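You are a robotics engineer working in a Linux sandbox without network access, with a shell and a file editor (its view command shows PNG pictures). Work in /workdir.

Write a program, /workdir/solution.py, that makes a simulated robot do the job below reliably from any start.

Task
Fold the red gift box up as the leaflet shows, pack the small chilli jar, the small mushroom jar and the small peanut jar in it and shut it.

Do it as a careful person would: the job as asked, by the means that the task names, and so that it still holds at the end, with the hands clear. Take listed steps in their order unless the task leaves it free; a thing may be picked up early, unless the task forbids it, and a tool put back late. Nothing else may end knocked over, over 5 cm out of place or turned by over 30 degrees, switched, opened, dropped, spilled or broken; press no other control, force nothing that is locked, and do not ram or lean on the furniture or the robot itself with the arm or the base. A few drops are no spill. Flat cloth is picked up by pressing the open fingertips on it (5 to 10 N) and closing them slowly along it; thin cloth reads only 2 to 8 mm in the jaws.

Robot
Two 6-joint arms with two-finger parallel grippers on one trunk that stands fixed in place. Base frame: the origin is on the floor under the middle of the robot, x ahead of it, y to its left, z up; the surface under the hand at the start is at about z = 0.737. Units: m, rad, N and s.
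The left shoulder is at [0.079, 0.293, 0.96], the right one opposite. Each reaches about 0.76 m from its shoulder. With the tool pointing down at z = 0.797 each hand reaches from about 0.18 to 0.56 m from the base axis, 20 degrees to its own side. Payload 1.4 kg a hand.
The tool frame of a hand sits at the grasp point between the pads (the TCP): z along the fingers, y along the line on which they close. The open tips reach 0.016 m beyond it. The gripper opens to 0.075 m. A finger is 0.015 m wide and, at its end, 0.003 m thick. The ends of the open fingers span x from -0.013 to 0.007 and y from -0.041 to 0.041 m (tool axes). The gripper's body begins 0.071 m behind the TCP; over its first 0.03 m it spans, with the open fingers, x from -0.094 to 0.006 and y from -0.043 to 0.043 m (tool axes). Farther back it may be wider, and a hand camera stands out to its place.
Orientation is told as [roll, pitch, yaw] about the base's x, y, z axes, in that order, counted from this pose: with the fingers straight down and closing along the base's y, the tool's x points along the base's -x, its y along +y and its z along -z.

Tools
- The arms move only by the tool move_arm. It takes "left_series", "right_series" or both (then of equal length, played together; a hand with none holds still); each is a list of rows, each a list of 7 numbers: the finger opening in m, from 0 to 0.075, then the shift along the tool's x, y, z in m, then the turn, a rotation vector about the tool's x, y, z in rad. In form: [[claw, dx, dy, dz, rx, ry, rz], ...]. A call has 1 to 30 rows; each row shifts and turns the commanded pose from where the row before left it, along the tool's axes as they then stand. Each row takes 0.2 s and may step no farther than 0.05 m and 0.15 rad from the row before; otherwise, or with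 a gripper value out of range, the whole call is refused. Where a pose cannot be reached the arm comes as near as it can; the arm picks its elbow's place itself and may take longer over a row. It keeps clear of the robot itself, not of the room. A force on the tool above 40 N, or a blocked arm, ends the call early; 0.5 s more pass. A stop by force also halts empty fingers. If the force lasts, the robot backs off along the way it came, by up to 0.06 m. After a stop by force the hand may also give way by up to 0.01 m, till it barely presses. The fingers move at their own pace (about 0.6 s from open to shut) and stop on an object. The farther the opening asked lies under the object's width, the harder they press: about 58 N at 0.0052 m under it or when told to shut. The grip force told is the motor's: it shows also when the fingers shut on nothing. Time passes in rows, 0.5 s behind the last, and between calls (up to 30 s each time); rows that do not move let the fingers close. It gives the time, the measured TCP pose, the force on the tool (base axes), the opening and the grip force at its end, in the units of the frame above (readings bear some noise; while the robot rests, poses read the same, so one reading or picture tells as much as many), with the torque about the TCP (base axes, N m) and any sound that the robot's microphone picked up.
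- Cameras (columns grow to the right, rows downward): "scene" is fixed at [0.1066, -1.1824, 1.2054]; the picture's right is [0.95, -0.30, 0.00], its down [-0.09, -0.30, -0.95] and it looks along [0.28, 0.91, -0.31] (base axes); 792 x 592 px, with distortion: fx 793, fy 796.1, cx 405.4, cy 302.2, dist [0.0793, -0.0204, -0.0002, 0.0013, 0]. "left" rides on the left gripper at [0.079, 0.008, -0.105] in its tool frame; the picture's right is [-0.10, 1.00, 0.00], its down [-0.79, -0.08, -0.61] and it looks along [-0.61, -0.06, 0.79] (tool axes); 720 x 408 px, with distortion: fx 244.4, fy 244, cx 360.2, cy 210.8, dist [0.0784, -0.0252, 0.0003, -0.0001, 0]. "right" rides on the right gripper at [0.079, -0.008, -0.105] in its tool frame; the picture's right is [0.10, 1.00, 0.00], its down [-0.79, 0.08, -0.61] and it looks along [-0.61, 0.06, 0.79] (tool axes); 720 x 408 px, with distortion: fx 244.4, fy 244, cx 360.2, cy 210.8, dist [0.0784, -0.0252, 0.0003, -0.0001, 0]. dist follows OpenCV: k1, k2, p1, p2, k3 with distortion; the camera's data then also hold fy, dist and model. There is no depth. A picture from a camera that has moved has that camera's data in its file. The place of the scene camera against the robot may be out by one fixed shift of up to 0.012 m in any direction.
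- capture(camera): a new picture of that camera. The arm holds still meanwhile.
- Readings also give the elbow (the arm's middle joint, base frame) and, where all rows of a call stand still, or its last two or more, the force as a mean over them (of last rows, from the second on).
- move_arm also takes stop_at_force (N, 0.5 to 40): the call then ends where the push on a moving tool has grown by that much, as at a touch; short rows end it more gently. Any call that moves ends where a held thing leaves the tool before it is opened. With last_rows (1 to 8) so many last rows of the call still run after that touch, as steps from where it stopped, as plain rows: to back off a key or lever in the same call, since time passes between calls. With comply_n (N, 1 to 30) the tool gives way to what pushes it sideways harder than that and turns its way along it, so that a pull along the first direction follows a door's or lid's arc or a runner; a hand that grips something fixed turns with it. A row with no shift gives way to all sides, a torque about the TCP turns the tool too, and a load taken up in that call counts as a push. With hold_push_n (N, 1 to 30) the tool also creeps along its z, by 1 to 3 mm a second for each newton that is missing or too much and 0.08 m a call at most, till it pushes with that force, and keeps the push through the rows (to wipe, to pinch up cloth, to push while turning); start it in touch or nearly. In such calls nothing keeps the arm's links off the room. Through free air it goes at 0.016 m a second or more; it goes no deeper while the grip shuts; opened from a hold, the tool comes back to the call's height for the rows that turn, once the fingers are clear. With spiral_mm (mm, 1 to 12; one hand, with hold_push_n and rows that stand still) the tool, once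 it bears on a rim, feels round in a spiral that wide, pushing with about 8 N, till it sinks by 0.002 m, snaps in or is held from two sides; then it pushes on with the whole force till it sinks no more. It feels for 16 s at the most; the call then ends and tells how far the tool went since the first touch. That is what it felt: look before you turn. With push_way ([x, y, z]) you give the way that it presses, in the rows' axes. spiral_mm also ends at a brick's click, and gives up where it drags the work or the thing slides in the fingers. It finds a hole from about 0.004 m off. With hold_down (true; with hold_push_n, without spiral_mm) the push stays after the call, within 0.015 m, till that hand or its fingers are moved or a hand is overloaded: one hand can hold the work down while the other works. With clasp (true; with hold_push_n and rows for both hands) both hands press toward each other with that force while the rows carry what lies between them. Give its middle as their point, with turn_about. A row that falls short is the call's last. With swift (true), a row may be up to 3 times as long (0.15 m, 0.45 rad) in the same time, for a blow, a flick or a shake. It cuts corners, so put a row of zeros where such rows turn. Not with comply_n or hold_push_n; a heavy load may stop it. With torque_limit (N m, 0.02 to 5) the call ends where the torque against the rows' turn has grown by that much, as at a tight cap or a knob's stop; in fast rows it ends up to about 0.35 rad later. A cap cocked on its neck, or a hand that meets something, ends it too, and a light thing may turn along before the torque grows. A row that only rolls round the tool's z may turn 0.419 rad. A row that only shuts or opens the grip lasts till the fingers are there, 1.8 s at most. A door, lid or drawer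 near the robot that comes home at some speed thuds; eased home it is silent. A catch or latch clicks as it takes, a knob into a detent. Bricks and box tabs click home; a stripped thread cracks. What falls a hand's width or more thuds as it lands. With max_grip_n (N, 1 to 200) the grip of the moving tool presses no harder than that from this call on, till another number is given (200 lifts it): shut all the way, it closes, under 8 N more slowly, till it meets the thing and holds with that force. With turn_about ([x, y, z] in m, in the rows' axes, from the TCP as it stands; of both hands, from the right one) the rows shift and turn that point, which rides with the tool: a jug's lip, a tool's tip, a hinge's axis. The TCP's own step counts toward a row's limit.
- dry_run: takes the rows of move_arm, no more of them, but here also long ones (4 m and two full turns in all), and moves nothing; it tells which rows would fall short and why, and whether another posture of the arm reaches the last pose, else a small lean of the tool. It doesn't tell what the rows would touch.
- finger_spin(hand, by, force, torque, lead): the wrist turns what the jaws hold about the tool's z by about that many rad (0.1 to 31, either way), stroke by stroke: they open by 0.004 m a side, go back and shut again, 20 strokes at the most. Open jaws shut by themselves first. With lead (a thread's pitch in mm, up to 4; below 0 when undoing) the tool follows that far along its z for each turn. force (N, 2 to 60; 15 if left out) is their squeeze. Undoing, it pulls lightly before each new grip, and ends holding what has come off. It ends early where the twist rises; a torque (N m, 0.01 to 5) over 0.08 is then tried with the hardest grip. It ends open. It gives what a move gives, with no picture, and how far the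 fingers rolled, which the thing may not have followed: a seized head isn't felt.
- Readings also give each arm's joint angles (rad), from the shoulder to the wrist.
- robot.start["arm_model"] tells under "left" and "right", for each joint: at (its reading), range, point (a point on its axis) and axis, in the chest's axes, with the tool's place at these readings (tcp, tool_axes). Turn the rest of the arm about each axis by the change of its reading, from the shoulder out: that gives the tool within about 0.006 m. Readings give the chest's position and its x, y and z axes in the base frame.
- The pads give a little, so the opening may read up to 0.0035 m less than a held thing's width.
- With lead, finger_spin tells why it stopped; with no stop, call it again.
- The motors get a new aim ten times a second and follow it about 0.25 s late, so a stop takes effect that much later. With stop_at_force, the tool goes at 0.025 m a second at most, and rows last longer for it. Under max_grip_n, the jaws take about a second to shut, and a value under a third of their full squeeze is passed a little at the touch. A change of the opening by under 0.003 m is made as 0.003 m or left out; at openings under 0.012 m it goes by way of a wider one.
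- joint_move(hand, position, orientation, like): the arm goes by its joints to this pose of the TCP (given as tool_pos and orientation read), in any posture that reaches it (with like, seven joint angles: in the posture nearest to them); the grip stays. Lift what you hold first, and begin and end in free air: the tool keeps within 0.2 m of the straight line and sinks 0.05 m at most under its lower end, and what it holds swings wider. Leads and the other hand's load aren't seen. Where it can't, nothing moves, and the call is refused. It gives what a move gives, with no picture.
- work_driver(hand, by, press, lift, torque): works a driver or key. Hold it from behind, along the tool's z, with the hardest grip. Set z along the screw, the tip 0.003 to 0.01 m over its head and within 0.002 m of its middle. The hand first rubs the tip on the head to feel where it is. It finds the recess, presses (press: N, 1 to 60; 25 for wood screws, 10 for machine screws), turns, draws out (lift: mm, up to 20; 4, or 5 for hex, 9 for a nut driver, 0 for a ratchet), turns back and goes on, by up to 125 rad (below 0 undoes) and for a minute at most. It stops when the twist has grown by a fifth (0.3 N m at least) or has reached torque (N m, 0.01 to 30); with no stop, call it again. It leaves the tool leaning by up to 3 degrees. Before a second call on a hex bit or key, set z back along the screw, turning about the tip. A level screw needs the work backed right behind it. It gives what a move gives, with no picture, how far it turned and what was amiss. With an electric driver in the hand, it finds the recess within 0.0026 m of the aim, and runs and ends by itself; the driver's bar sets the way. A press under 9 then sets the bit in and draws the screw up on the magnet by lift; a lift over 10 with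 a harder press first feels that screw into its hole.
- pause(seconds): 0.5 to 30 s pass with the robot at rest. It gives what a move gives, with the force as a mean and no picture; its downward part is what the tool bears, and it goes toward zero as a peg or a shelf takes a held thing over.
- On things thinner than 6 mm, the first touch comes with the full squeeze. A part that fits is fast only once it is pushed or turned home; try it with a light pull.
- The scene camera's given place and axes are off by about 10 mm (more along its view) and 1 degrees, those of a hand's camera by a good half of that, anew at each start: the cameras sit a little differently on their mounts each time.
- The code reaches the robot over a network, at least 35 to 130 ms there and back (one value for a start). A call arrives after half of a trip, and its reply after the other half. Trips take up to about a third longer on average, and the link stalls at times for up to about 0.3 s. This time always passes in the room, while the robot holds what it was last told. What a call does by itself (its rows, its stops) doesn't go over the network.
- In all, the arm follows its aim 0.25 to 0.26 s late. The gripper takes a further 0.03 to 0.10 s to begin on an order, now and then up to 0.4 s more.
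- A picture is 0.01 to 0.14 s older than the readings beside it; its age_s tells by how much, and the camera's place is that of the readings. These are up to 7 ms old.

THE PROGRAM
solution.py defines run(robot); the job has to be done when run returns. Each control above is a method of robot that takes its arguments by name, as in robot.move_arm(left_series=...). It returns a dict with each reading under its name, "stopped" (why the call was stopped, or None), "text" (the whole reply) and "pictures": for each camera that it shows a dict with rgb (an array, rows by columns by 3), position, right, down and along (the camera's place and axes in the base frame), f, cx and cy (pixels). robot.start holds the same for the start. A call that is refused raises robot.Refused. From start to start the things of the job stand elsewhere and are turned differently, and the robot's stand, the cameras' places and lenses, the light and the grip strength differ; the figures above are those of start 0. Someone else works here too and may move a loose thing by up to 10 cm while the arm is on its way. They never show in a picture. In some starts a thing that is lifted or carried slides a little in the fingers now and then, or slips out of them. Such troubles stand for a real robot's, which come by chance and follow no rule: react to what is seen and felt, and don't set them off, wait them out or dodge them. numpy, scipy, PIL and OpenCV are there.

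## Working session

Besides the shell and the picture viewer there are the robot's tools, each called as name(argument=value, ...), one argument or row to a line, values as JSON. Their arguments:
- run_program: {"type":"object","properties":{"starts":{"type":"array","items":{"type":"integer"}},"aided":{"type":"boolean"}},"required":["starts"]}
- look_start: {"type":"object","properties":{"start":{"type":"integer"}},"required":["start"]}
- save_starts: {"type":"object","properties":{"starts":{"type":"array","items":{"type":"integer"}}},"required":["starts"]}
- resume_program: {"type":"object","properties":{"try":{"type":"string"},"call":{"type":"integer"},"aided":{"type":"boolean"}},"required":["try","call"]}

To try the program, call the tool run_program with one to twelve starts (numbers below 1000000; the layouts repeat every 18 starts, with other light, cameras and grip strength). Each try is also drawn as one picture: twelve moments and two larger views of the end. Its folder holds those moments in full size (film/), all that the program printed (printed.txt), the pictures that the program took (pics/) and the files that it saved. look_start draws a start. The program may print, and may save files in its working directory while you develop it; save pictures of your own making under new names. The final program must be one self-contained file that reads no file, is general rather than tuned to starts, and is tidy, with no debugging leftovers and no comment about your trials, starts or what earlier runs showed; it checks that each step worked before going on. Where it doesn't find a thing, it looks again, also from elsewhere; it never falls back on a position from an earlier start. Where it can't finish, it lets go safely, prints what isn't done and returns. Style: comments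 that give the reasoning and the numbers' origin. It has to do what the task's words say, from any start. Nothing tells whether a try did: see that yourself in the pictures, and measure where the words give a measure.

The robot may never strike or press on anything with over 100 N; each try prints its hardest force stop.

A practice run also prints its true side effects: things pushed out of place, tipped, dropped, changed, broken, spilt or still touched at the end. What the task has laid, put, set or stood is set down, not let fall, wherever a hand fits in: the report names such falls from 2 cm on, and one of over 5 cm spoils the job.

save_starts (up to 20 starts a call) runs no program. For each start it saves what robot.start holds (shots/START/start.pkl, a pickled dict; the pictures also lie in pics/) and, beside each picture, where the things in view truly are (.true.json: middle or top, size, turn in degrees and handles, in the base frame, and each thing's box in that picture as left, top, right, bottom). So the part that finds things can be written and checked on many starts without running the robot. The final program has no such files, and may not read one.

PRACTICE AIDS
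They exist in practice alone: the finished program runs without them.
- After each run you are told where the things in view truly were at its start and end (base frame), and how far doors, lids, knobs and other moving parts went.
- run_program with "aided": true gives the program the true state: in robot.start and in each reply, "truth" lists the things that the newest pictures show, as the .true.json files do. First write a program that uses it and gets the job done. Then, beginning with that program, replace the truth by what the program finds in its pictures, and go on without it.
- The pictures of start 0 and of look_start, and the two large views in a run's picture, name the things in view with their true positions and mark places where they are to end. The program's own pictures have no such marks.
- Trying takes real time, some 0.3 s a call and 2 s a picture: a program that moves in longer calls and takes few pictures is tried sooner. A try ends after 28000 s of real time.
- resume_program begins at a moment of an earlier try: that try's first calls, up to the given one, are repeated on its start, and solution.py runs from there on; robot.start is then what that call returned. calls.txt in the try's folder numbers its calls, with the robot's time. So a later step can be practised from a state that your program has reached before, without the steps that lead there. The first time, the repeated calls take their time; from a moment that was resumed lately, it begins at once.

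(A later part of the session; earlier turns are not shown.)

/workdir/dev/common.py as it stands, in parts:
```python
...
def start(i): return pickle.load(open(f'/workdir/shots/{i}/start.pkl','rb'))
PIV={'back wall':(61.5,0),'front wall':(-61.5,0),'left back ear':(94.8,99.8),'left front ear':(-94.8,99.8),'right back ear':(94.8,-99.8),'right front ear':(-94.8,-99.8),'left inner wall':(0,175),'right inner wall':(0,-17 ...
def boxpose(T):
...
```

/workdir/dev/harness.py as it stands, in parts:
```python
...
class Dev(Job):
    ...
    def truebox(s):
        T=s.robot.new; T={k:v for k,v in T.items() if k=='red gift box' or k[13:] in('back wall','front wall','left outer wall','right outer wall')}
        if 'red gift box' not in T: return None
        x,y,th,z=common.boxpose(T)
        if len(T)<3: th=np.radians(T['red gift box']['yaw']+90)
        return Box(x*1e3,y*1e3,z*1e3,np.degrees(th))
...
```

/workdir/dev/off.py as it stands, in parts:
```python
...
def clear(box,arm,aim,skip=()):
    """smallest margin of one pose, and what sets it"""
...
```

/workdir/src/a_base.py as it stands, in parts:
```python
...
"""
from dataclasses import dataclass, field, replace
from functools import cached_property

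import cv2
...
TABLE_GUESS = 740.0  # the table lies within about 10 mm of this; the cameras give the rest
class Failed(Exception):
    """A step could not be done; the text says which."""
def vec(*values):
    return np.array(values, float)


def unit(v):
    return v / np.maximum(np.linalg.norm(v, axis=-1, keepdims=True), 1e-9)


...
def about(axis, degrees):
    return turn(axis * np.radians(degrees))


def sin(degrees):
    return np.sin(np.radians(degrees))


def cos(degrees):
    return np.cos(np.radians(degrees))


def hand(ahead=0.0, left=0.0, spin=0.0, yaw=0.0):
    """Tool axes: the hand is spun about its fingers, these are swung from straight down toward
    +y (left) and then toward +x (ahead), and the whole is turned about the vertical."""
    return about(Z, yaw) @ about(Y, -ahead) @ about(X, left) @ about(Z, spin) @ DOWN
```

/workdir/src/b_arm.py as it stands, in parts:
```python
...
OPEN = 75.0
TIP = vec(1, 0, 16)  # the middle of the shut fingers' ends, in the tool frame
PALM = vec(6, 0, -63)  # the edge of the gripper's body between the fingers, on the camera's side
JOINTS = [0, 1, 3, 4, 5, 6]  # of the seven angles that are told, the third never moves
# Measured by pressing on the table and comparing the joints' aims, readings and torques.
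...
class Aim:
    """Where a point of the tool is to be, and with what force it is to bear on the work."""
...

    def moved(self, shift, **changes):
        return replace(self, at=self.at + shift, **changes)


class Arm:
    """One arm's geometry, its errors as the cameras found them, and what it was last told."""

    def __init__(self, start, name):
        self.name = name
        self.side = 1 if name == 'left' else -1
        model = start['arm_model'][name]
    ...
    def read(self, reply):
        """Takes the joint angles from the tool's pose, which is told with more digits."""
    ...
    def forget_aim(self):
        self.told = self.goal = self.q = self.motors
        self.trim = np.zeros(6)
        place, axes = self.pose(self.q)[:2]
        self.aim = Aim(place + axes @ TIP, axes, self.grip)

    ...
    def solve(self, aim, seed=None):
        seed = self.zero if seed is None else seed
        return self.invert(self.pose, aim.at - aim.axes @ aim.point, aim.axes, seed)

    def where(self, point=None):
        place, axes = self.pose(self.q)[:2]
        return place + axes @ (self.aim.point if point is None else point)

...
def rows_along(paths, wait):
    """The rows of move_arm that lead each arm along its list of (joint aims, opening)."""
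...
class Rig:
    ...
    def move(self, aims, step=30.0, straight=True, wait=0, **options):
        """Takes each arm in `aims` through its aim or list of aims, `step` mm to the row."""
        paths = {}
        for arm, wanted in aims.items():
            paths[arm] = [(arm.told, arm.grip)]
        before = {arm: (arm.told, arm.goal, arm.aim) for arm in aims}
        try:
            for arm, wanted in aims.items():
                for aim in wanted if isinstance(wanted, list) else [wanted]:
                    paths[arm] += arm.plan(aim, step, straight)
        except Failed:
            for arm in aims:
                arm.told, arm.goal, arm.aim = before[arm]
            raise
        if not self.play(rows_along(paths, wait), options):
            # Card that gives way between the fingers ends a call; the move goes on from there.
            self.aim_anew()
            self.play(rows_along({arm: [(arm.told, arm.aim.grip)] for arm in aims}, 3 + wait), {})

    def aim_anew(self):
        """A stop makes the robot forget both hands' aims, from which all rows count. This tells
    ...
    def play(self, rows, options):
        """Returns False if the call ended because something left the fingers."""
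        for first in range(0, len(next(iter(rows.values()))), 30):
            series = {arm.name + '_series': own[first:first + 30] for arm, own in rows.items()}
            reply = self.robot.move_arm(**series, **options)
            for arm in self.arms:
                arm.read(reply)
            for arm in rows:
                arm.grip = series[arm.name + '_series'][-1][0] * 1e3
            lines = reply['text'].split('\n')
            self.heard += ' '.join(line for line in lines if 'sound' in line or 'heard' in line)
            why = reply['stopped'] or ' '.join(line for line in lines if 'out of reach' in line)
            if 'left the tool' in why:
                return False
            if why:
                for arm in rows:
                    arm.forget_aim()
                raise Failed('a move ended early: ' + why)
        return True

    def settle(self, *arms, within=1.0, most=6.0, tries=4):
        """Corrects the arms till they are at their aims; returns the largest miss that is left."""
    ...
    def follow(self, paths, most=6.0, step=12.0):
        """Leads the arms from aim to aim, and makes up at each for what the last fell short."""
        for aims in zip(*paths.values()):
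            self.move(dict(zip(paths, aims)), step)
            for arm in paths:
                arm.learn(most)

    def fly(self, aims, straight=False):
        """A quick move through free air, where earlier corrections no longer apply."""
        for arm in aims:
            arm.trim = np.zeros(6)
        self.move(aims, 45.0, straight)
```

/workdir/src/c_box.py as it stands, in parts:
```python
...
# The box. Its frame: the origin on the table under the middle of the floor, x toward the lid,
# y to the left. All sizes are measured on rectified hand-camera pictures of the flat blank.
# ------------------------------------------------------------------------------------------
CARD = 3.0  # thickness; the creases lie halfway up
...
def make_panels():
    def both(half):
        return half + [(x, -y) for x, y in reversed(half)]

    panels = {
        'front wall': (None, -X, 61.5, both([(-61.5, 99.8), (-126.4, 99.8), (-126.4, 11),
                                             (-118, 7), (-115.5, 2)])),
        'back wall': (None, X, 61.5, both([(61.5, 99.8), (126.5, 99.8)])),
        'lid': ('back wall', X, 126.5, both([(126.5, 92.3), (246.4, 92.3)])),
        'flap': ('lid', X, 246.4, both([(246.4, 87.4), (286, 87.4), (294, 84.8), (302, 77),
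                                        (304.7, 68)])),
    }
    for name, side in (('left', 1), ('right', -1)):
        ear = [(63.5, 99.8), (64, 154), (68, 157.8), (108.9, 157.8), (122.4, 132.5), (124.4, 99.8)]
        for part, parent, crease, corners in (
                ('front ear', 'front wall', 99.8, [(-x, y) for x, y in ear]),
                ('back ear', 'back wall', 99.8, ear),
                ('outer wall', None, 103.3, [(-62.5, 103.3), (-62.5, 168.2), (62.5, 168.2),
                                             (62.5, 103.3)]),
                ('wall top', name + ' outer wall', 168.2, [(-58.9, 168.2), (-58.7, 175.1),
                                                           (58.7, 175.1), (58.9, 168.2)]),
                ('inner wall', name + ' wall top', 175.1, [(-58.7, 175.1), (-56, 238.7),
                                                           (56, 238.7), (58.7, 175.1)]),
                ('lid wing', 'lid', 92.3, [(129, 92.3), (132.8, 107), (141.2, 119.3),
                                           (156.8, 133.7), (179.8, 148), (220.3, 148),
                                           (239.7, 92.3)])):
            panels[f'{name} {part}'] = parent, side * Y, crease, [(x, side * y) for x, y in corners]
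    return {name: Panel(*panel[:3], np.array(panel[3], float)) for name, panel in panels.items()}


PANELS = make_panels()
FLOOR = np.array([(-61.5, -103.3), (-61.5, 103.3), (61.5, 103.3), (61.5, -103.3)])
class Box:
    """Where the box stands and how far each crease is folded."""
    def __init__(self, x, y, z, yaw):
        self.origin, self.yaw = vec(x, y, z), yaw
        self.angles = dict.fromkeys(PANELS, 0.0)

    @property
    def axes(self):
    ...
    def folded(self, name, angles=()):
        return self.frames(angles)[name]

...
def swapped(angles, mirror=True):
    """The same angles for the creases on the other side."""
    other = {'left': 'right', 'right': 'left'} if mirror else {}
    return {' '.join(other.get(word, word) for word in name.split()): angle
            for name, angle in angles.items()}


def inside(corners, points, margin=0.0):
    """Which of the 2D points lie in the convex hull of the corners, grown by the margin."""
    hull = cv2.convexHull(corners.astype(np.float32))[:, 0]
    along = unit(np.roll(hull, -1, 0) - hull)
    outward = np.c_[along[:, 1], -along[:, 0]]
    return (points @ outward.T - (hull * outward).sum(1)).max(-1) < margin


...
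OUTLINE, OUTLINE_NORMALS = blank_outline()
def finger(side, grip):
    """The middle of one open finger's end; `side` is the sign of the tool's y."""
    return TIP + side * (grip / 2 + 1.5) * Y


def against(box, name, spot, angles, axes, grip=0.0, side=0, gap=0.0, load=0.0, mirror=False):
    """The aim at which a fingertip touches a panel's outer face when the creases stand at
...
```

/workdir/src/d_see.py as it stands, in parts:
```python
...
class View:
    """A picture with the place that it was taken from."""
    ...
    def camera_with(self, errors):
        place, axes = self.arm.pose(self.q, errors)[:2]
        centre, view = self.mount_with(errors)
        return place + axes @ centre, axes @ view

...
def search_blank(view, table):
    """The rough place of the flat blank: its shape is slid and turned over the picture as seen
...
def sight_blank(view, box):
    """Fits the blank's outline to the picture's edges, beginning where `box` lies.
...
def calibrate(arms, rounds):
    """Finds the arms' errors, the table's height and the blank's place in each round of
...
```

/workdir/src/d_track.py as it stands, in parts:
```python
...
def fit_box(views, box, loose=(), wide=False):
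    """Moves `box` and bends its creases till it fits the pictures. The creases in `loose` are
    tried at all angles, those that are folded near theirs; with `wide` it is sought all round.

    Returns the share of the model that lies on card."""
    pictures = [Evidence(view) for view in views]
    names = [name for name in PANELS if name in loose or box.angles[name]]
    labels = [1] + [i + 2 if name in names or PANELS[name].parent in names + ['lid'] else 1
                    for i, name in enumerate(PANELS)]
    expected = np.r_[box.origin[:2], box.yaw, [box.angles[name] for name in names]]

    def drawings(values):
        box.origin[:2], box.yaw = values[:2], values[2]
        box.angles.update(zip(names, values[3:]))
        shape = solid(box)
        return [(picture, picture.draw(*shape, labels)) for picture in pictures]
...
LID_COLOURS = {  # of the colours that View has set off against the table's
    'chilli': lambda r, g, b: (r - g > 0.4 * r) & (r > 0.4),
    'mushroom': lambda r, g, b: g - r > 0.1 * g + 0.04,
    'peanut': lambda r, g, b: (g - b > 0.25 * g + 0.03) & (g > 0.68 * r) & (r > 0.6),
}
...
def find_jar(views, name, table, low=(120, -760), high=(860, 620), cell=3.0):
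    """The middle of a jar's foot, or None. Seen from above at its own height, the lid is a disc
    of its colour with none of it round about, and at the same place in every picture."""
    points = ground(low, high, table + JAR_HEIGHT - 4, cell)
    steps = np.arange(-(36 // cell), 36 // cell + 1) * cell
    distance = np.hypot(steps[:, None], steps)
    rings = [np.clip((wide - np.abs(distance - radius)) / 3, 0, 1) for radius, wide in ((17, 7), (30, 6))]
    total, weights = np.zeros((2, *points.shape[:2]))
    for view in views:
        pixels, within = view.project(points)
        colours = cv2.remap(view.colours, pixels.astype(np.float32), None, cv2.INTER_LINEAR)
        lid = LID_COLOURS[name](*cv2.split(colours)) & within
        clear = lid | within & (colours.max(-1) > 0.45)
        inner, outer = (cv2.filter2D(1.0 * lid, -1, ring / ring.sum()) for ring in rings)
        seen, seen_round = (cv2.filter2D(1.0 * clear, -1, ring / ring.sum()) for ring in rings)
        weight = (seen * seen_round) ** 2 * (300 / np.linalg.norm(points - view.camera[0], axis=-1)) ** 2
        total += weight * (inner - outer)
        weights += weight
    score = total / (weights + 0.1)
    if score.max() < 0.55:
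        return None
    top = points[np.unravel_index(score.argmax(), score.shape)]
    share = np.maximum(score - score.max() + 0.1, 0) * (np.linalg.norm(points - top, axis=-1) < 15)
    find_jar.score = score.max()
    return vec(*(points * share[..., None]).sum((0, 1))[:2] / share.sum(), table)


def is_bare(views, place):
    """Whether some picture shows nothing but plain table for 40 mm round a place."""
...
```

View /workdir/out/a.png

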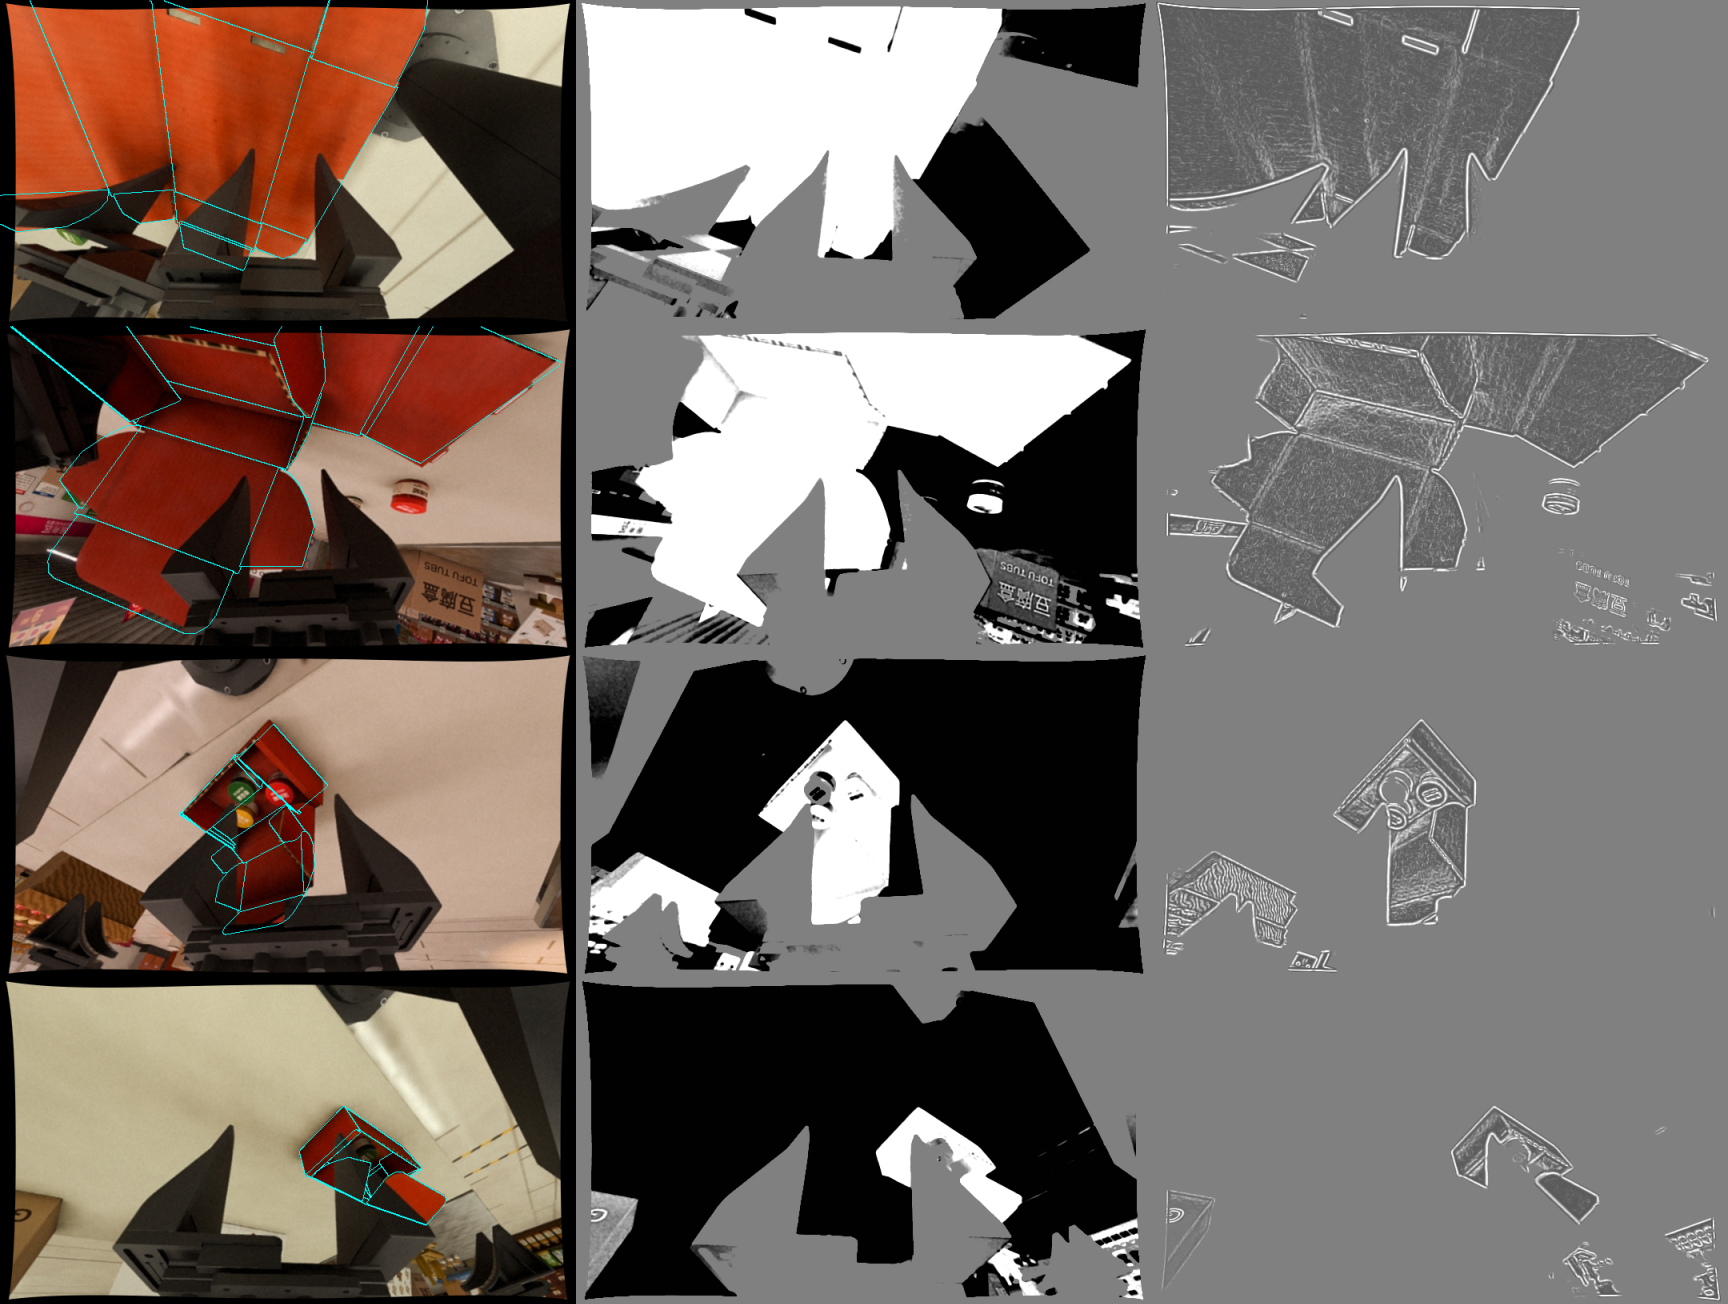

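```bash
cd /workdir && mkdir -p old && cp src/e_steps.py old/e_steps_ctx5.py && python3 - <<'E'
s=open('/workdir/src/b_arm.py').read()
s=s.replace('''    def moved(self, shift, **changes):
        return replace(self, at=self.at + shift, **changes)
''','''    def moved(self, shift, **changes):
        return replace(self, at=self.at + shift, **changes)

    def backed(self, distance, **changes):
        """Drawn back along the fingers."""
        return self.moved(-distance * self.axes[:, 2], **changes)

    def world(self, points):
        return self.at + (np.asarray(points) - self.point) @ self.axes.T
''')
s=s.replace('''    def where(self, point=None):''','''    def reaches(self, *aims):
        """Whether it can take these poses, with its camera and wrist clear of its own stand."""
        for aim in aims:
            for (x, _, z), radius in zip(aim.world([CAMERA, WRIST]), (20, 45)):
                if np.hypot(max(x - STAND_EDGE[0], 0), max(z - STAND_EDGE[1], 0)) < radius + 25:
                    return False
            q, miss = self.solve(aim)
            if miss > 1 or np.any(np.abs(q - self.limits) < 0.07):
                return False
        return True

    def where(self, point=None):''')
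s=s.replace('''JOINTS = [0''','''CAMERA, WRIST = vec(88, 0, -117), vec(-45, 0, -190)
STAND_EDGE = 150, 895  # x and z of the upper front edge of the plate that carries the arms
JOINTS = [0''')
s=s.replace('''        if not self.play(rows_along(paths, wait), options):
            # Card that gives way between the fingers ends a call; the move goes on from there.
''','''        carrying = any(arm.width > 35 and arm.grip == arm.aim.grip == 0 for arm in aims)
        if not self.play(rows_along(paths, wait), options):
            if carrying:
                raise Failed('a jar slipped out of the fingers')
            # Card that gives way between the fingers ends a call; the move goes on from there.
''')
s=s.replace('''            if why:
                for arm in rows:
                    arm.forget_aim()
                raise''','''            if why:
                raise''')
s=s.replace('''        paths = {}
        for arm, wanted in aims.items():
            paths[arm] = [(arm.told, arm.grip)]
''','''        paths = {arm: [(arm.told, arm.grip)] for arm in aims}
''')
open('/workdir/src/b_arm.py','w').write(s)
s=open('/workdir/src/c_box.py').read()
s=s.replace('''        self.angles = dict.fromkeys(PANELS, 0.0)
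''','''        self.angles = dict.fromkeys(PANELS, 0.0)
        self.locked = set()  # the creases that can no longer move
''')
open('/workdir/src/c_box.py','w').write(s)
s=open('/workdir/src/d_track.py').read()
s=s.replace("if name in loose or box.angles[name]]","if (name in loose or box.angles[name]) and name not in box.locked]")
s=s.replace("if name in names or PANELS[name].parent in names + ['lid'] else 1","if {name, PANELS[name].parent} & {*names, *box.locked, 'lid'} else 1")
s=s.replace("if score.max() < 0.55:","if score.max() < 0.5:")
open('/workdir/src/d_track.py','w').write(s)
E
cat > src/e_bench.py <<'E'
from d_track import *
# ------------------------------------------------------------------------------------------
# Moves and looks that all steps share. Poses are written for the right hand; the left one
# takes their mirror image.
# ------------------------------------------------------------------------------------------

ROOM = Box(0, 0, TABLE_GUESS, 0)
REST = (330, -230, 195), hand(0, 35, 5)  # clear of the upright lid, with all of the box in view
OVERVIEWS = [((330, -270, 190), hand(3)), ((400, -290, 190), hand(30))]
# The arms' errors show only in unlike postures: first high ones, then ones as low as the work.
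HIGH_VIEWS = [((340, -130, 170), hand(5)), ((340, -150, 130), hand(0, 45)),
              ((330, -165, 130), hand(15, 0, 80))]
LOW_VIEWS = [((290, -170, 60), hand(0, 20, 85)), ((340, -110, 60), hand(25)),
             ((470, -150, 50), hand(0, 5)), ((420, -130, 70), hand(0, 60)), REST]


class Bench(Rig):
    def __init__(self, robot):
        super().__init__(robot)
        self.box = None
        self.rounds = []

    def note(self, *a, **k):
        pass

    def other(self, arm):
        return self.left if arm is self.right else self.right

    def look(self, *arms):
        return [View(self.robot.capture(camera=arm.name)['pictures'][arm.name], arm)
                for arm in arms or self.arms]

    def take_pose(self, pose, *arms):
        self.fly({arm: ROOM.aim(*pose, OPEN, mirror=arm.side > 0) for arm in arms or self.arms})

    def rest(self, *arms):
        self.take_pose(REST, *arms)

    def survey(self, poses):
        """Finds the flat blank, the table's height and the arms' errors; returns the pictures."""
        for _ in range(3):
            views = []
            for pose in poses:
                self.take_pose(pose)
                views += self.look()
            sights = [(view, sight_blank(view, self.box or search_blank(view, TABLE_GUESS)))
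                      for view in views]
            sights = [(view, sight) for view, sight in sights if sight]
            if all(sum(view.arm is arm for view, _ in sights) > 1 for arm in self.arms):
                self.box, misfit = calibrate(self.arms, self.rounds + [sights])
                self.note('survey %d %.1f' % (len(sights), misfit), True)
                if misfit < 5:  # else the blank was moved between two pictures
                    self.rounds.append(sights)
                    for view in views:
                        view.camera = view.camera_with(view.arm.errors)
                    return views
            self.box = None
        raise Failed('the flat box was not found')

    def track(self, expected=(), *arms):
        """Looks where the box is now. `expected` names the creases that were just worked, and the
        angles that they should have. Returns how far the box was from where it was thought."""
        box, before = self.box, self.box.origin.copy()
        box.angles.update(expected)
        views = self.look(*arms)
        for wide in (False, True):
            fitted = deepcopy(box)
            if fit_box(views, fitted, dict(expected), wide) > 0.93:
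                vars(box).update(vars(fitted))
                return np.linalg.norm(box.origin - before)
        raise Failed('the box does not look as it should')

    def hop(self, aims, height=110):
        """Takes the hands up, over the box's walls and down to their aims."""
        def raised(aim):
            return aim.moved(max(self.box.origin[2] + height - aim.at[2], 0) * Z)
        low = {arm: raised(arm.aim) for arm in aims if raised(arm.aim).at[2] > arm.aim.at[2]}
        if low:
            self.fly(low, True)
        self.fly({arm: raised(aim) for arm, aim in aims.items()})
        self.fly(aims, True)

    def bear_on(self, aims, force, height=50):
        """Presses fingertips down. They touch first: a press in the air would throw them aside."""
        self.fly({arm: aim.backed(height) for arm, aim in aims.items()})
        self.move({arm: aim.moved(3 * Z) for arm, aim in aims.items()})
        self.move({arm: [replace(aim, press=-3 * Z), replace(aim, press=-force * Z)]
                   for arm, aim in aims.items()})

    def slack(self, arm):
        """The aim at which the hand stays where it is and no longer presses."""
        arm.trim = np.zeros(6)
        return replace(arm.aim, at=arm.where(), press=None, load=np.zeros(3))

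    def let_up(self, *arms, height=50):
        here = {arm: self.slack(arm) for arm in arms}
        self.move({arm: [aim, aim.moved(8 * Z), aim.moved(8 * Z).backed(height)]
                   for arm, aim in here.items()})

    def pinch(self, *arms):
        """Shuts the fingers on card, which then reads 2 mm."""
        self.move({arm: replace(arm.aim, grip=0) for arm in arms}, wait=3)
        self.note('pinch ' + ' '.join('%.1f' % arm.width for arm in arms))
        if not all(1.0 < arm.width < 5.0 for arm in arms):
            raise Failed('the fingers missed the card')

    def slide(self, x, spot=(-20, -195), within=10):
        """Drags the blank under the fingertips of both hands till it lies square before the
        robot, its middle at `x`."""
        box = self.box
        goal = Box(x, 0, box.origin[2], 0)
        for _ in range(5):
            way = goal.origin - box.origin
            if np.abs(way).max() < within and abs(box.yaw) < 3:
                return
            count = int(max(np.linalg.norm(way) / 25, abs(box.yaw) / 8)) + 2
            places = [Box(*(box.origin + share * way), box.yaw * (1 - share))
                      for share in np.linspace(0, 1, count)]
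            paths = {arm: self.drag_path(arm, places, spot) for arm in self.arms}
            self.fly({arm: path[0].backed(70, grip=OPEN) for arm, path in paths.items()})
            if not box.angles['back wall'] and self.track() > 8:
                continue
            # The fingers hold on the card with a friction of 0.7, the card on the table with 0.4.
            self.bear_on({arm: path[0] for arm, path in paths.items()}, 8, 55)
            self.follow({arm: [replace(aim, press=-8 * Z) for aim in path[1:]]
                         for arm, path in paths.items()}, step=15)
            self.settle(*self.arms, within=3)
            box.origin, box.yaw = goal.origin.copy(), 0.0
            self.note('slid')
            self.let_up(*self.arms)
            self.rest()
            self.track()
        raise Failed('the blank does not slide')

    def drag_path(self, arm, places, spot):
        """Aims for pressing on the blank in all these places, as upright as the arm can."""
        for pitch, yaw in product((0, 10, 20, 30, 40), (0, 30, 60, 90)):
            path = [place.aim((*spot, CARD), hand(pitch, yaw=yaw), mirror=arm.side > 0)
                    for place in places]
            if arm.reaches(path[0].backed(70), path[0], path[-1], path[-1].backed(60)):
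                return path
        raise Failed('the blank is out of reach')

    def back_off(self):
        """Lets go of whatever the hands hold and takes them clear."""
        for arm in self.arms:
            arm.forget_aim()
        self.aim_anew()
        self.move({arm: replace(arm.aim, grip=min(arm.width + 20, OPEN)) for arm in self.arms},
                  wait=3, max_grip_n=200)
        for arm in self.arms:
            if arm.aim.at[2] < TABLE_GUESS + 170 or abs(arm.aim.at[1]) < 180:
                ways = [arm.aim.backed(distance) for distance in (90, 60, 30)]
                self.move({arm: next((aim for aim in ways if arm.reaches(aim)), ways[-1])})
        self.rest()
E
cat > src/f_jars.py <<'E'
from e_bench import *
# ------------------------------------------------------------------------------------------
# The jars
# ------------------------------------------------------------------------------------------

JAR_GRASP = vec(-3, 0, 0)  # the point of the tool that goes to the jar's axis, 27 mm up
# Places clear of the blank and of the hands that fold it, on the left or mirrored on the right.
PARKING = [(612, 275), (612, 188), (540, 335), (470, 405), (385, 405), (540, 420), (430, 480)]
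LOW_PARTS = [(0, 42, 10), (0, -42, 10), (-20, 45, -5), (-20, -45, -5), CAMERA]  # of the open hand


def in_the_way(jar):
    """Whether the blank or a hand comes by there at less than a jar's height."""
    return any(jar[0] < x and abs(jar[1]) < y for x, y in ((500, 385), (600, 315), (900, 175)))


class Packer(Bench):
    def __init__(self, robot):
        super().__init__(robot)
        self.jars = dict.fromkeys(LID_COLOURS)  # the places of those that are not yet packed
        self.overview = []

    def seek_jars(self, views=()):
        """Finds the jars, if need be from more and more places."""
        table = self.box.origin[2]
        poses = OVERVIEWS + [((330, -420, 190), hand(10, yaw=-30)), ((420, -260, 190), hand(35, 25))]
        self.overview = list(views)
        while True:
            found = {name: find_jar(self.overview, name, table) for name in self.jars}
            if all(place is not None for place in found.values()) and len(self.overview) > 3:
                self.jars = found
                return
            if not poses:
                raise Failed('a jar was not found')
            self.take_pose(poses.pop(0))
            self.overview += self.look()

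    def jar_aim(self, arm, name, place, pitch):
        """How the hand can hold a jar that stands at `place`, or None."""
        way = place - arm.points[0]
        others = [jar for other, jar in self.jars.items() if other != name]
        for swing in (0, 20, -20, 40, -40, 60, -60, 80, -80):
            yaw = np.degrees(np.arctan2(way[1], way[0])) + swing
            aim = Aim(place + 27 * Z, hand(pitch, yaw=yaw), OPEN, JAR_GRASP)
            parts = np.vstack([aim.backed(distance).world(LOW_PARTS) for distance in (0, 25)])
            on_box = self.box.locked and inside(FLOOR, self.box.own(parts)[:, :2], 50).any()
            room = min([np.linalg.norm(parts - jar - 25 * Z, axis=1).min() for jar in others] + [99])
            if room > 42 and not on_box and arm.reaches(aim, aim.backed(60)):
                return aim
        return None

    def pick(self, arm, name, pitch):
        """Takes a jar; returns how far above its foot the hand holds it."""
        table = self.box.origin[2]
        for _ in range(3):
            expected = self.jars[name]
            self.hop({arm: self.jar_aim(arm, name, expected, pitch).backed(60)}, 90)
            # Someone may have moved it while the hand was on its way.
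            place = find_jar(self.look(arm), name, table, expected - 150, expected + 150, 1.5)
            aim = place is not None and self.jar_aim(arm, name, place, pitch)
            if not aim:
                break
            self.jars[name] = place
            self.note('jar seen')
            if np.linalg.norm(place - expected) < 12 and np.allclose(aim.axes, arm.aim.axes, atol=0.1):
                self.follow({arm: [aim.backed(35), aim]})
                self.settle(arm, within=2.5, tries=2)
                self.move({arm: replace(aim, grip=0)}, wait=3)
                self.note('jar %.1f' % arm.width)
                self.check_hold(arm)
                return arm.where()[2] - table
        raise Failed(f'the {name} jar is no longer where it was')

    def check_hold(self, arm):
        if not 35 < arm.width < 52:
            raise Failed('the hand has no jar')

    def lifted(self, arm, aim, height):
        """Raised, and drawn in a little, since the arm reaches less far higher up."""
        return aim.moved(height * Z - 0.4 * height * unit((aim.at - arm.points[0]) * (1, 1, 0))
                         * (np.linalg.norm((aim.at - arm.points[0])[:2]) > 420))

    def set_down(self, arm, goal):
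        self.check_hold(arm)
        self.follow({arm: [goal.moved(35 * Z), goal.moved(8 * Z)]})
        self.move({arm: [goal, replace(goal, press=-3 * Z)]}, 4)
        self.note('jar down')
        self.check_hold(arm)
        goal = self.slack(arm)
        self.move({arm: goal})
        self.move({arm: replace(goal, grip=arm.width + 10)}, wait=2)

    def park(self, name):
        """Moves a jar to the nearest free place that is out of the way."""
        jar = self.jars[name]
        arm = self.left if jar[1] > -60 else self.right
        places = [vec(x, arm.side * y, jar[2]) for x, y in PARKING]
        places = [place for place in sorted(places, key=lambda place: np.linalg.norm(place - jar))
                  if all(np.linalg.norm(place - self.jars[other]) > 78 for other in self.jars if other != name)
                  and (np.linalg.norm(place - jar) < 80 or is_bare(self.overview, place))]
        for place, pitch in product(places, (30, 40, 50, 15)):
            goal = self.jar_aim(arm, name, place, pitch)
            if goal and self.jar_aim(arm, name, jar, pitch):
                goal = goal.moved((self.pick(arm, name, pitch) - 27) * Z, grip=0)
                self.move({arm: self.lifted(arm, arm.aim, 62)})
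                self.fly({arm: self.lifted(arm, goal, 62)}, True)
                self.set_down(arm, goal)
                self.move({arm: arm.aim.backed(70, grip=OPEN)})
                self.jars[name] = place
                return
        raise Failed(f'the {name} jar cannot be moved out of the way')

    def clear_table(self):
        self.park(min((name for name in self.jars if in_the_way(self.jars[name])),
                      key=lambda name: self.jars[name][0]))

    def pack(self):
        """Two jars go to the back corners and one to the front, 15 mm or more from one another,
        the walls, the wings and the flap. The hand leans so that it passes between the front
        wall and the upright lid."""
        box = self.box
        spot, pitch, side = [((-16, 0), 33, 1), ((22, 48), 45, 1), ((22, -48), 45, -1)][len(self.jars) - 1]
        name = max(self.jars, key=lambda name: side * self.jars[name][1])
        arm = self.left if self.jars[name][1] > -60 else self.right
        if not self.jar_aim(arm, name, self.jars[name], pitch):
            self.park(name)
        goal = box.aim((*spot, CARD + self.pick(arm, name, pitch)), hand(pitch), 0, JAR_GRASP)
        up = self.lifted(arm, arm.aim, 62)
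        # The way leads round the lid's wing, to a gate beside the box.
        gate = box.aim((-15, arm.side * 225, 112), hand(pitch), 0, JAR_GRASP)
        behind = [gate.moved(box.axes @ (110, arm.side * 25, -20))] * int(box.own(up.at)[0] > 110)
        self.move({arm: up})
        self.fly({arm: behind + [gate, goal.moved(80 * Z - 10 * X)]}, True)
        self.settle(arm, within=3, tries=2)
        self.set_down(arm, goal)
        del self.jars[name]
        self.move({arm: [arm.aim.moved(65 * Z - 10 * X), replace(gate, grip=OPEN)]})
        self.rest()
        self.track()
E
cat > src/g_tray.py <<'E'
from f_jars import *
# ------------------------------------------------------------------------------------------
# Folding the tray. A crease that was bent to a degrees springs back to 0.57 (a - 14), so each
# panel is bent well past where it is to stay.
# ------------------------------------------------------------------------------------------


def sprung_back(degrees):
    return 0.57 * (degrees - 14)


class Folder(Packer):
    def pry(self, arm, name, spot, axes, angle, force):
        """Bends a panel up from the table far enough that it keeps a gap for a finger.

        No finger gets under flat card. But a pad that is pressed against the cut edge, toward the
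        crease, takes it along by friction, as long as it moves slowly."""
        box, panel, mirror = self.box, PANELS[name], arm.side > 0
        length = vec(*spot, 0) @ panel.way - panel.crease
        expected = swapped({name: sprung_back(min(angle, 50))}, mirror)

        def at(degrees, out=0, up=0, push=0, down=0):
            way = panel.way * cos(degrees) + Z * sin(degrees)
            lift = (Z * cos(degrees) - panel.way * sin(degrees)) * panel.moment / length + 1.5 * Z
            return box.aim(foot + (length + out) * way + up * Z, axes, 60, finger(-1, 60),
                           lift * min(1, degrees / 12),
                           -push * way - down * Z if push or down else None, mirror)

        def gapes():
            return swapped(box.angles, mirror)[name] > 0.6 * sprung_back(min(angle, 50))

        for push in (force, force + 1.5, force + 3):
            if gapes():
                return
            foot = vec(*spot, 0) - length * panel.way
            self.fly({arm: at(0, 6, 35)})
            self.move({arm: at(0, 5, 5)})
            self.settle(arm)
            self.move({arm: at(0, 4, 0, down=3)})
            self.note('down')
            arm.trim = np.zeros(6)
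            self.move({arm: at(0, -2, push=push, down=3)}, wait=1)
            self.note('push')
            foot += box.own(arm.where()) * (1, -arm.side, 1) - vec(*spot, 0)
            for part in (np.arange(0, 8, 1.0), np.arange(8, 20, 2.0), np.linspace(20, angle, 6)):
                self.move({arm: [at(degrees, push=push) for degrees in part]}, step=3.5)
                self.note('pry %d' % part[-1])
            self.move({arm: [at(angle / 2, push=push / 2), replace(at(angle / 2, 12), load=np.zeros(3)),
                             replace(at(angle / 2, 25, 40), load=np.zeros(3))]})
            self.rest(arm)
            self.track(expected, arm)
        if not gapes():
            raise Failed('a panel does not come up from the table')

    def raise_back(self):
        """A finger goes under the lid by way of its wing, and swings it up with the back wall."""
        box, arm = self.box, self.right
        self.slide(self.flat_x, (20, -135), 12)
        self.bear_on({self.left: box.aim((190, 65, CARD), hand(12, -5, -20), 50)}, 22)
        self.pry(arm, 'right lid wing', (200, -148), hand(0, 8), 40, 6)
        self.let_up(self.left)
        self.bear_on({self.left: box.aim((-28, 80, CARD), hand(0, -35, -90), 50)}, 25)

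        def low(x, y, z=4.5):
            return box.aim((x, y, z), hand(0, 66), OPEN, finger(-1, OPEN))
        self.fly({arm: low(175, -165, 60)})
        self.move({arm: low(175, -158, 5)})
        self.settle(arm)
        self.follow({arm: [low(175, -143), low(172, -128), low(168, -113), low(163, -100, 6)]})
        self.note('under')

        def at(wall, y=-85, gap=0):
            return against(box, 'back wall', (153.5, y), {'back wall': wall},
                           hand(0, 68, 0.6 * wall), OPEN, -1, gap, load=0 if gap else 2.3)
        self.follow({arm: [at(wall) for wall in (10, 25, 42, 60, 75, 88)]})
        self.note('back')
        arm.trim = np.zeros(6)
        self.move({arm: [at(65, gap=3), at(38, gap=10), at(38, -170, gap=15)]})
        self.let_up(self.left, height=10)
        self.rest()
        self.track({'back wall': 38, 'lid': 1})

    def flip_back(self):
        """Pushes the back wall over to its stop at 137 degrees, by the lid."""
        box, arm = self.box, self.right
        self.slide(370)
        self.bear_on({self.left: box.aim((0, 210, CARD), hand(0, -35, -90), OPEN)}, 28, 30)

        def at(wall, lean, radius, y=-75, gap=0):
            load = 0 if gap else np.clip((wall - 40) / 50, 0, 1) * 200 / radius
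            folds = {'back wall': wall, 'lid': load * (radius - 65) / 13}
            return against(box, 'lid', (61.5 + radius, y), folds,
                           hand(np.clip(52 - wall / 2, 0, 30), lean), gap=gap, load=load)
        now = box.angles['back wall']
        self.fly({arm: at(now, 72, 130, -180, 25)})
        self.move({arm: at(now, 72, 130, gap=25)})
        for pose in ((now + 5, 74, 130), (max(62, now + 12), 74, 124), (85, 70, 118), (105, 65, 114),
                     (122, 60, 110), (137, 55, 105)):
            self.follow({arm: [at(*pose)]})
            self.note('back %d' % pose[0])
        self.settle(arm, within=2)
        self.note('set')
        arm.trim = np.zeros(6)
        self.move({arm: [at(110, 60, 105, gap=1), at(80, 70, 105, gap=1), at(62, 72, 105, gap=12),
                         at(62, 72, 105, -180, 12)]}, 20)
        self.let_up(self.left, height=30)
        self.rest()
        self.track({'back wall': 65, 'lid': 1})

    def raise_front(self):
        """The right hand lifts the front wall by its ear; the left takes it over and bends it."""
        box, arm = self.box, self.right
        self.slide(420, within=12)

        def at(wall, ear, back=0, grip=0):
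            folds = {'front wall': wall, 'right front ear': ear}
            own, shift = box.folded('right front ear', folds)
            return box.aim(own @ vec(-96, -131, 1.5) + shift, own @ hand(0, 90, 0, back / 4 - 20),
                           grip, TIP + back * Z, folds=folds)
        self.bear_on({self.left: box.aim((-15, 55, CARD), hand(0, -40, -90), 65)}, 30, 30)
        self.pry(arm, 'right front ear', (-82, -157.8), hand(0, 9, -2.5), 60, 5)
        now = box.angles['front wall']
        self.fly({arm: at(now, 38, 50, 30).moved(30 * Z)})
        self.follow({arm: [at(now, 38, 50, 30), at(now, 35, 34, 30), at(now, 35, 1, 30)]})
        self.pinch(arm)
        self.let_up(self.left)
        self.rest(self.left)
        for wall, ear in ((10, 45), (34, 48), (58, 48)):
            self.follow({arm: [at(max(wall, now), ear)]})
            self.note('lift %d' % wall)
        self.settle(arm)
        box.angles['right front ear'] = 48
        self.track({'front wall': 58}, self.left)
        self.flip_front()

    def flip_front(self):
        """Pinches the front wall, draws the box nearer by it and bends it to its stop."""
        box, arm = self.box, self.left

        def at(wall, back=0, grip=0):
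            own, shift = box.folded('front wall', {'front wall': wall})
            return box.aim(own @ vec(-103, -88, 1.5) + shift, own @ hand(0, 90, 180, -36), grip,
                           TIP + back * Z, mirror=True, folds={'front wall': wall})
        now = max(box.angles['front wall'], 55)
        self.hop({arm: at(now, 70, 40)})
        self.follow({arm: [at(now, 35, 40), at(now, 0, 40)]})
        self.pinch(arm)
        if self.right.grip == 0:
            self.move({self.right: replace(self.right.aim, grip=30)}, wait=2)
            self.move({self.right: self.right.aim.backed(38, folds={})})
            self.note('alone')
            self.fly({self.right: self.right.aim.moved(vec(0, -60, 60))}, True)
            self.rest(self.right)
        box.origin[:2], box.yaw = (360, 0), 0.0
        for wall in (80, 100, 120, 137):
            self.follow({arm: [at(wall)]})
            self.note('front %d' % wall)
        self.settle(arm)
        self.note('set')
        arm.trim = np.zeros(6)
        self.follow({arm: [at(105), at(70)]})
        self.settle(arm)
        self.move({arm: at(70, 0, 30)}, wait=2)
        self.move({arm: [at(70, 70, 30), at(70, 70, 30).moved(30 * Z)]})
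        self.rest()
        self.track({'front wall': 68, 'right front ear': 25})

    def fold_ears(self, arm):
        """Sweeps one side's ears round till they lie flat on their walls."""
        box, mirror = self.box, arm.side > 0
        hold = box.aim((0, 165, CARD), hand(0, -35, -90), OPEN, mirror=mirror)
        self.hop({self.other(arm): hold.backed(30)})
        self.bear_on({self.other(arm): hold}, 28, 30)

        def at(end, ear, gap=0, out=44):
            # The wall yields to the finger: inward at first, outward at last.
            give = 0 if gap > 5 else np.interp(ear, (90, 150), (8, -6))
            folds = {f'right {end} ear': ear, end + ' wall': box.angles[end + ' wall'] + give}
            poses = (((60, 60, 51, 48), (22, 22, 78, 95), (0, -33, -42, -45)) if end == 'back' else
                     ((51, 51, 51, 45), (90, 90, 90, 90), (0, 0, 0, 10)))
            axes = hand(0, *(np.interp(ear, (0, 90, 125, 175), values) for values in poses))
            return against(box, f'right {end} ear', (87 if end == 'back' else -87, -99.8 - out), folds,
                           axes, gap=gap, load=0 if gap else 1.4, mirror=mirror)
        for end in ('front', 'back'):
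            now = box.angles[f'{arm.name} {end} ear']
            if now > EAR_IN:
                continue
            self.hop({arm: at(end, now, 22, 72)}, 100)
            self.move({arm: at(end, now, 22)})
            for ear in (30, 60, 90, 120, 150, 176):
                if ear > now:
                    self.follow({arm: [at(end, ear)]}, 3)
                    self.note('ear %d' % ear)
            arm.trim = np.zeros(6)
            self.move({arm: [at(end, 150, 1), at(end, 120, 1), at(end, 95, 3), at(end, 78, 15)]}, 20)
        self.move({arm: arm.aim.backed(60)})
        self.let_up(self.other(arm), height=40)
        self.rest()
        self.track({f'{arm.name} {end} ear': 89 for end in ('front', 'back')})

    def draw_back(self):
        """The right hand pinches the back ear and stands the back wall up by it."""
        box, arm = self.box, self.right

        def at(wall, back=0, grip=0):
            folds = {'back wall': wall, 'right back ear': 90}
            own, shift = box.folded('right back ear', folds)
            return box.aim(own @ vec(100, -130, 1.5) + shift, hand(wall - 40), grip, TIP + back * Z,
                           folds=folds)
        now = box.angles['back wall']
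        self.hop({arm: at(now, 45, 35)})
        self.follow({arm: [at(now, 20, 35), at(now, 0, 35)]})
        self.settle(arm)
        self.pinch(arm)
        self.follow({arm: [at((now + 85) / 2), at(85)]})
        self.settle(arm)
        self.note('drawn')
        self.track({'back wall': 85}, self.left)

    def draw_front(self):
        """The left hand's body drags the front wall up by its ear; its fingers then clamp both
        ears of that side, which holds both walls and, pressed down, the box."""
        box, arm = self.box, self.left

        def at(wall, up=0, press=None):
            folds = {'front wall': wall, 'right front ear': 90}
            own, shift = box.folded('right front ear', folds)
            return box.aim(own @ vec(-122.7, -128, 1.5) + shift + up * Z, hand(47), 30, PALM,
                           press=press, mirror=True, folds=folds)
        now = box.angles['front wall']
        self.hop({arm: at(now, 65)}, 150)
        self.follow({arm: [at(now, 30), at(now, 6), at(now, -1)]})
        self.move({arm: [at(now, press=-force * Z) for force in (2, 4, 10)]})
        self.note('drawn')
        self.follow({arm: [at(wall, press=-10 * Z) for wall in (80, 97)]}, 1.5)
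        self.note('drawn')
        # The wall stops at 92 degrees, where it would jam the inner wall; 88 is right.
        back = self.slack(arm).moved(-6.5 * box.axes[:, 0], press=box.axes @ (-2.5, 0, -10))
        self.move({arm: back})
        self.settle(arm, most=3, tries=2)
        self.pinch(arm)
        self.move({self.right: replace(self.right.aim, grip=35)}, wait=2)
        self.move({arm: replace(self.slack(arm), press=-18 * Z),
                   self.right: self.right.aim.backed(55, folds={})})
        self.rest(self.right)
        self.track({'front wall': 88, 'back wall': 85}, self.right)

    def raise_side(self, arm):
        box, mirror = self.box, arm.side > 0
        self.pry(arm, 'right wall top', (-38, -238.7), hand(0, 9, -2.5), 68, 4)

        def at(outer, top, out, lean, grip=0):
            folds = {'right outer wall': outer, 'right wall top': top, 'right inner wall': 8}
            return against(box, 'right inner wall', (5, -175.1 - out), folds,
                           about(X, lean) @ hand(outer * 0.4), grip, 1, 0, 1.3, mirror)
        low = box.aim((5, -250, 6), hand(0, 52), mirror=mirror)
        self.fly({arm: low.moved(50 * Z)})
        self.move({arm: low})
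        for aim in (at(0, 0, 42, 52), at(15, 24, 44, 50), at(40, 25, 46, 42), at(65, 25, 46, 30, 50),
                    at(86, 27, 46, 22, 55)):
            self.follow({arm: [aim]}, 3)
            self.note('raise')

    def roll_side(self, arm):
        """One finger rolls the inner wall over the ears while the other backs the outer wall.
        Toward the end the hand leans inward, so that the inner finger rises as it closes and
        keeps the tabs from jamming on the floor."""
        box = self.box

        def at(top, inner, lean, load, out=50):
            folds = {'right outer wall': 90, 'right wall top': top, 'right inner wall': inner}
            own, shift = box.folded('right inner wall', folds)
            _, y, z = own @ vec(0, -175.1 - out, 0) + shift - (0, -104.8, 67)
            grip = min(y / cos(lean) if lean > 0 else y * cos(lean) + z * sin(lean), 58)
            return against(box, 'right inner wall', (5, -175.1 - out), folds, about(X, lean) @ hand(35),
                           max(grip, 55 * (inner < 15)), 1, 0, load, arm.side > 0)
        for aim in (at(60, 10, 20, 2, 48), at(88, 12, 18, 2, 48), at(92, 35, 8, 1), at(94, 52, -6, 0),
                    at(94, 64, -14, 0)):
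            self.follow({arm: [aim]}, 2)
            self.note('roll %.1f %.1f' % (aim.grip, arm.width))
        self.move({arm: [at(90, 73, -14, 1), at(85, 82, -14, 1), at(80, 90, -14, 1), at(76, 98, -13, 1),
                         at(74, 102, -11, 1), at(72, 106, -9, 0)]}, 4, wait=1)
        self.note('roll %.1f' % arm.width)

    def seat_side(self, arm):
        """A light grip keeps the tabs over their slots while the hand's body presses them home."""
        box, mirror = self.box, arm.side > 0
        arm.trim = np.zeros(6)
        self.move({arm: box.aim((-35, -99.8, 74), hand(43), 0, PALM, mirror=mirror)}, 4, wait=4,
                  max_grip_n=6)
        self.note('seat shut %.1f' % arm.width)
        for force in (12, 23):
            self.move({arm: box.aim((-35, -99.8, 65), hand(47), 0, PALM, press=-force * Z, mirror=mirror)},
                      wait=1)
            self.note('seat %.1f' % arm.width)
        self.move({arm: replace(arm.aim, press=-15 * Z)}, wait=1, max_grip_n=200)

    def fold_side(self, arm):
        """Folds one side wall while the other hand holds; then this hand holds and that one rests."""
        box, other = self.box, self.other(arm)
        self.raise_side(arm)
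        self.heard = ''
        self.roll_side(arm)
        self.seat_side(arm)
        if 'click' not in self.heard:
            raise Failed(f'the tabs of the {arm.name} wall did not click home')
        for part in ('outer wall', 'wall top', 'inner wall', 'front ear', 'back ear'):
            box.angles[f'{arm.name} {part}'] = 90.0
            box.locked.add(f'{arm.name} {part}')
        if f'{other.name} outer wall' in box.locked:
            self.seat_side(other)  # only now are the ears low enough for its last 1 mm
        self.unclamp(other)
        self.track({}, other)

    def unclamp(self, arm):
        self.move({arm: self.slack(arm)})
        self.move({arm: replace(arm.aim, grip=30)}, wait=2)
        self.move({arm: arm.aim.moved(vec(-35, 0, 70))})
        self.rest(arm)

    def right_side(self):
        self.draw_back()
        self.draw_front()
        self.fold_side(self.right)

    def left_side(self):
        self.fold_side(self.left)
        self.unclamp(self.left)
        self.box.angles.update({'front wall': 89.0, 'back wall': 89.0})
        self.box.locked |= {'front wall', 'back wall'}
        self.track()


EAR_IN = 76
E
cat > src/e_steps.py <<'E'
from g_tray import *
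# ------------------------------------------------------------------------------------------
# The lid, and the order of it all
# ------------------------------------------------------------------------------------------


class Job(Folder):
    def crease_wings(self):
        """Both hands pinch a wing each and bend it in, so that their pulls on the box cancel."""
        box = self.box

        def at(wing, back=0, grip=0):
            folds = {'right lid wing': wing}
            own, shift = box.folded('right lid wing', folds)
            axes = own @ hand(0, 90, 0, np.interp(wing, (0, 70), (26, 12)))
            return {arm: [box.aim(own @ vec(180, -120, 1.5) + shift, axes, grip, TIP + back * Z,
                                  mirror=arm.side > 0, folds=folds)] for arm in self.arms}
        self.fly(at(12, 55, 50))
        self.follow(at(8, 0, 50))
        self.pinch(*self.arms)
        for wing in (50, 98):
            self.follow(at(wing))
        self.note('wing')
        self.move(at(48))
        self.move(at(48, 0, 20), wait=2)
        self.move(at(48, 45, 20))
        self.rest()
        self.track({'left lid wing': 48, 'right lid wing': 48, 'lid': 1})

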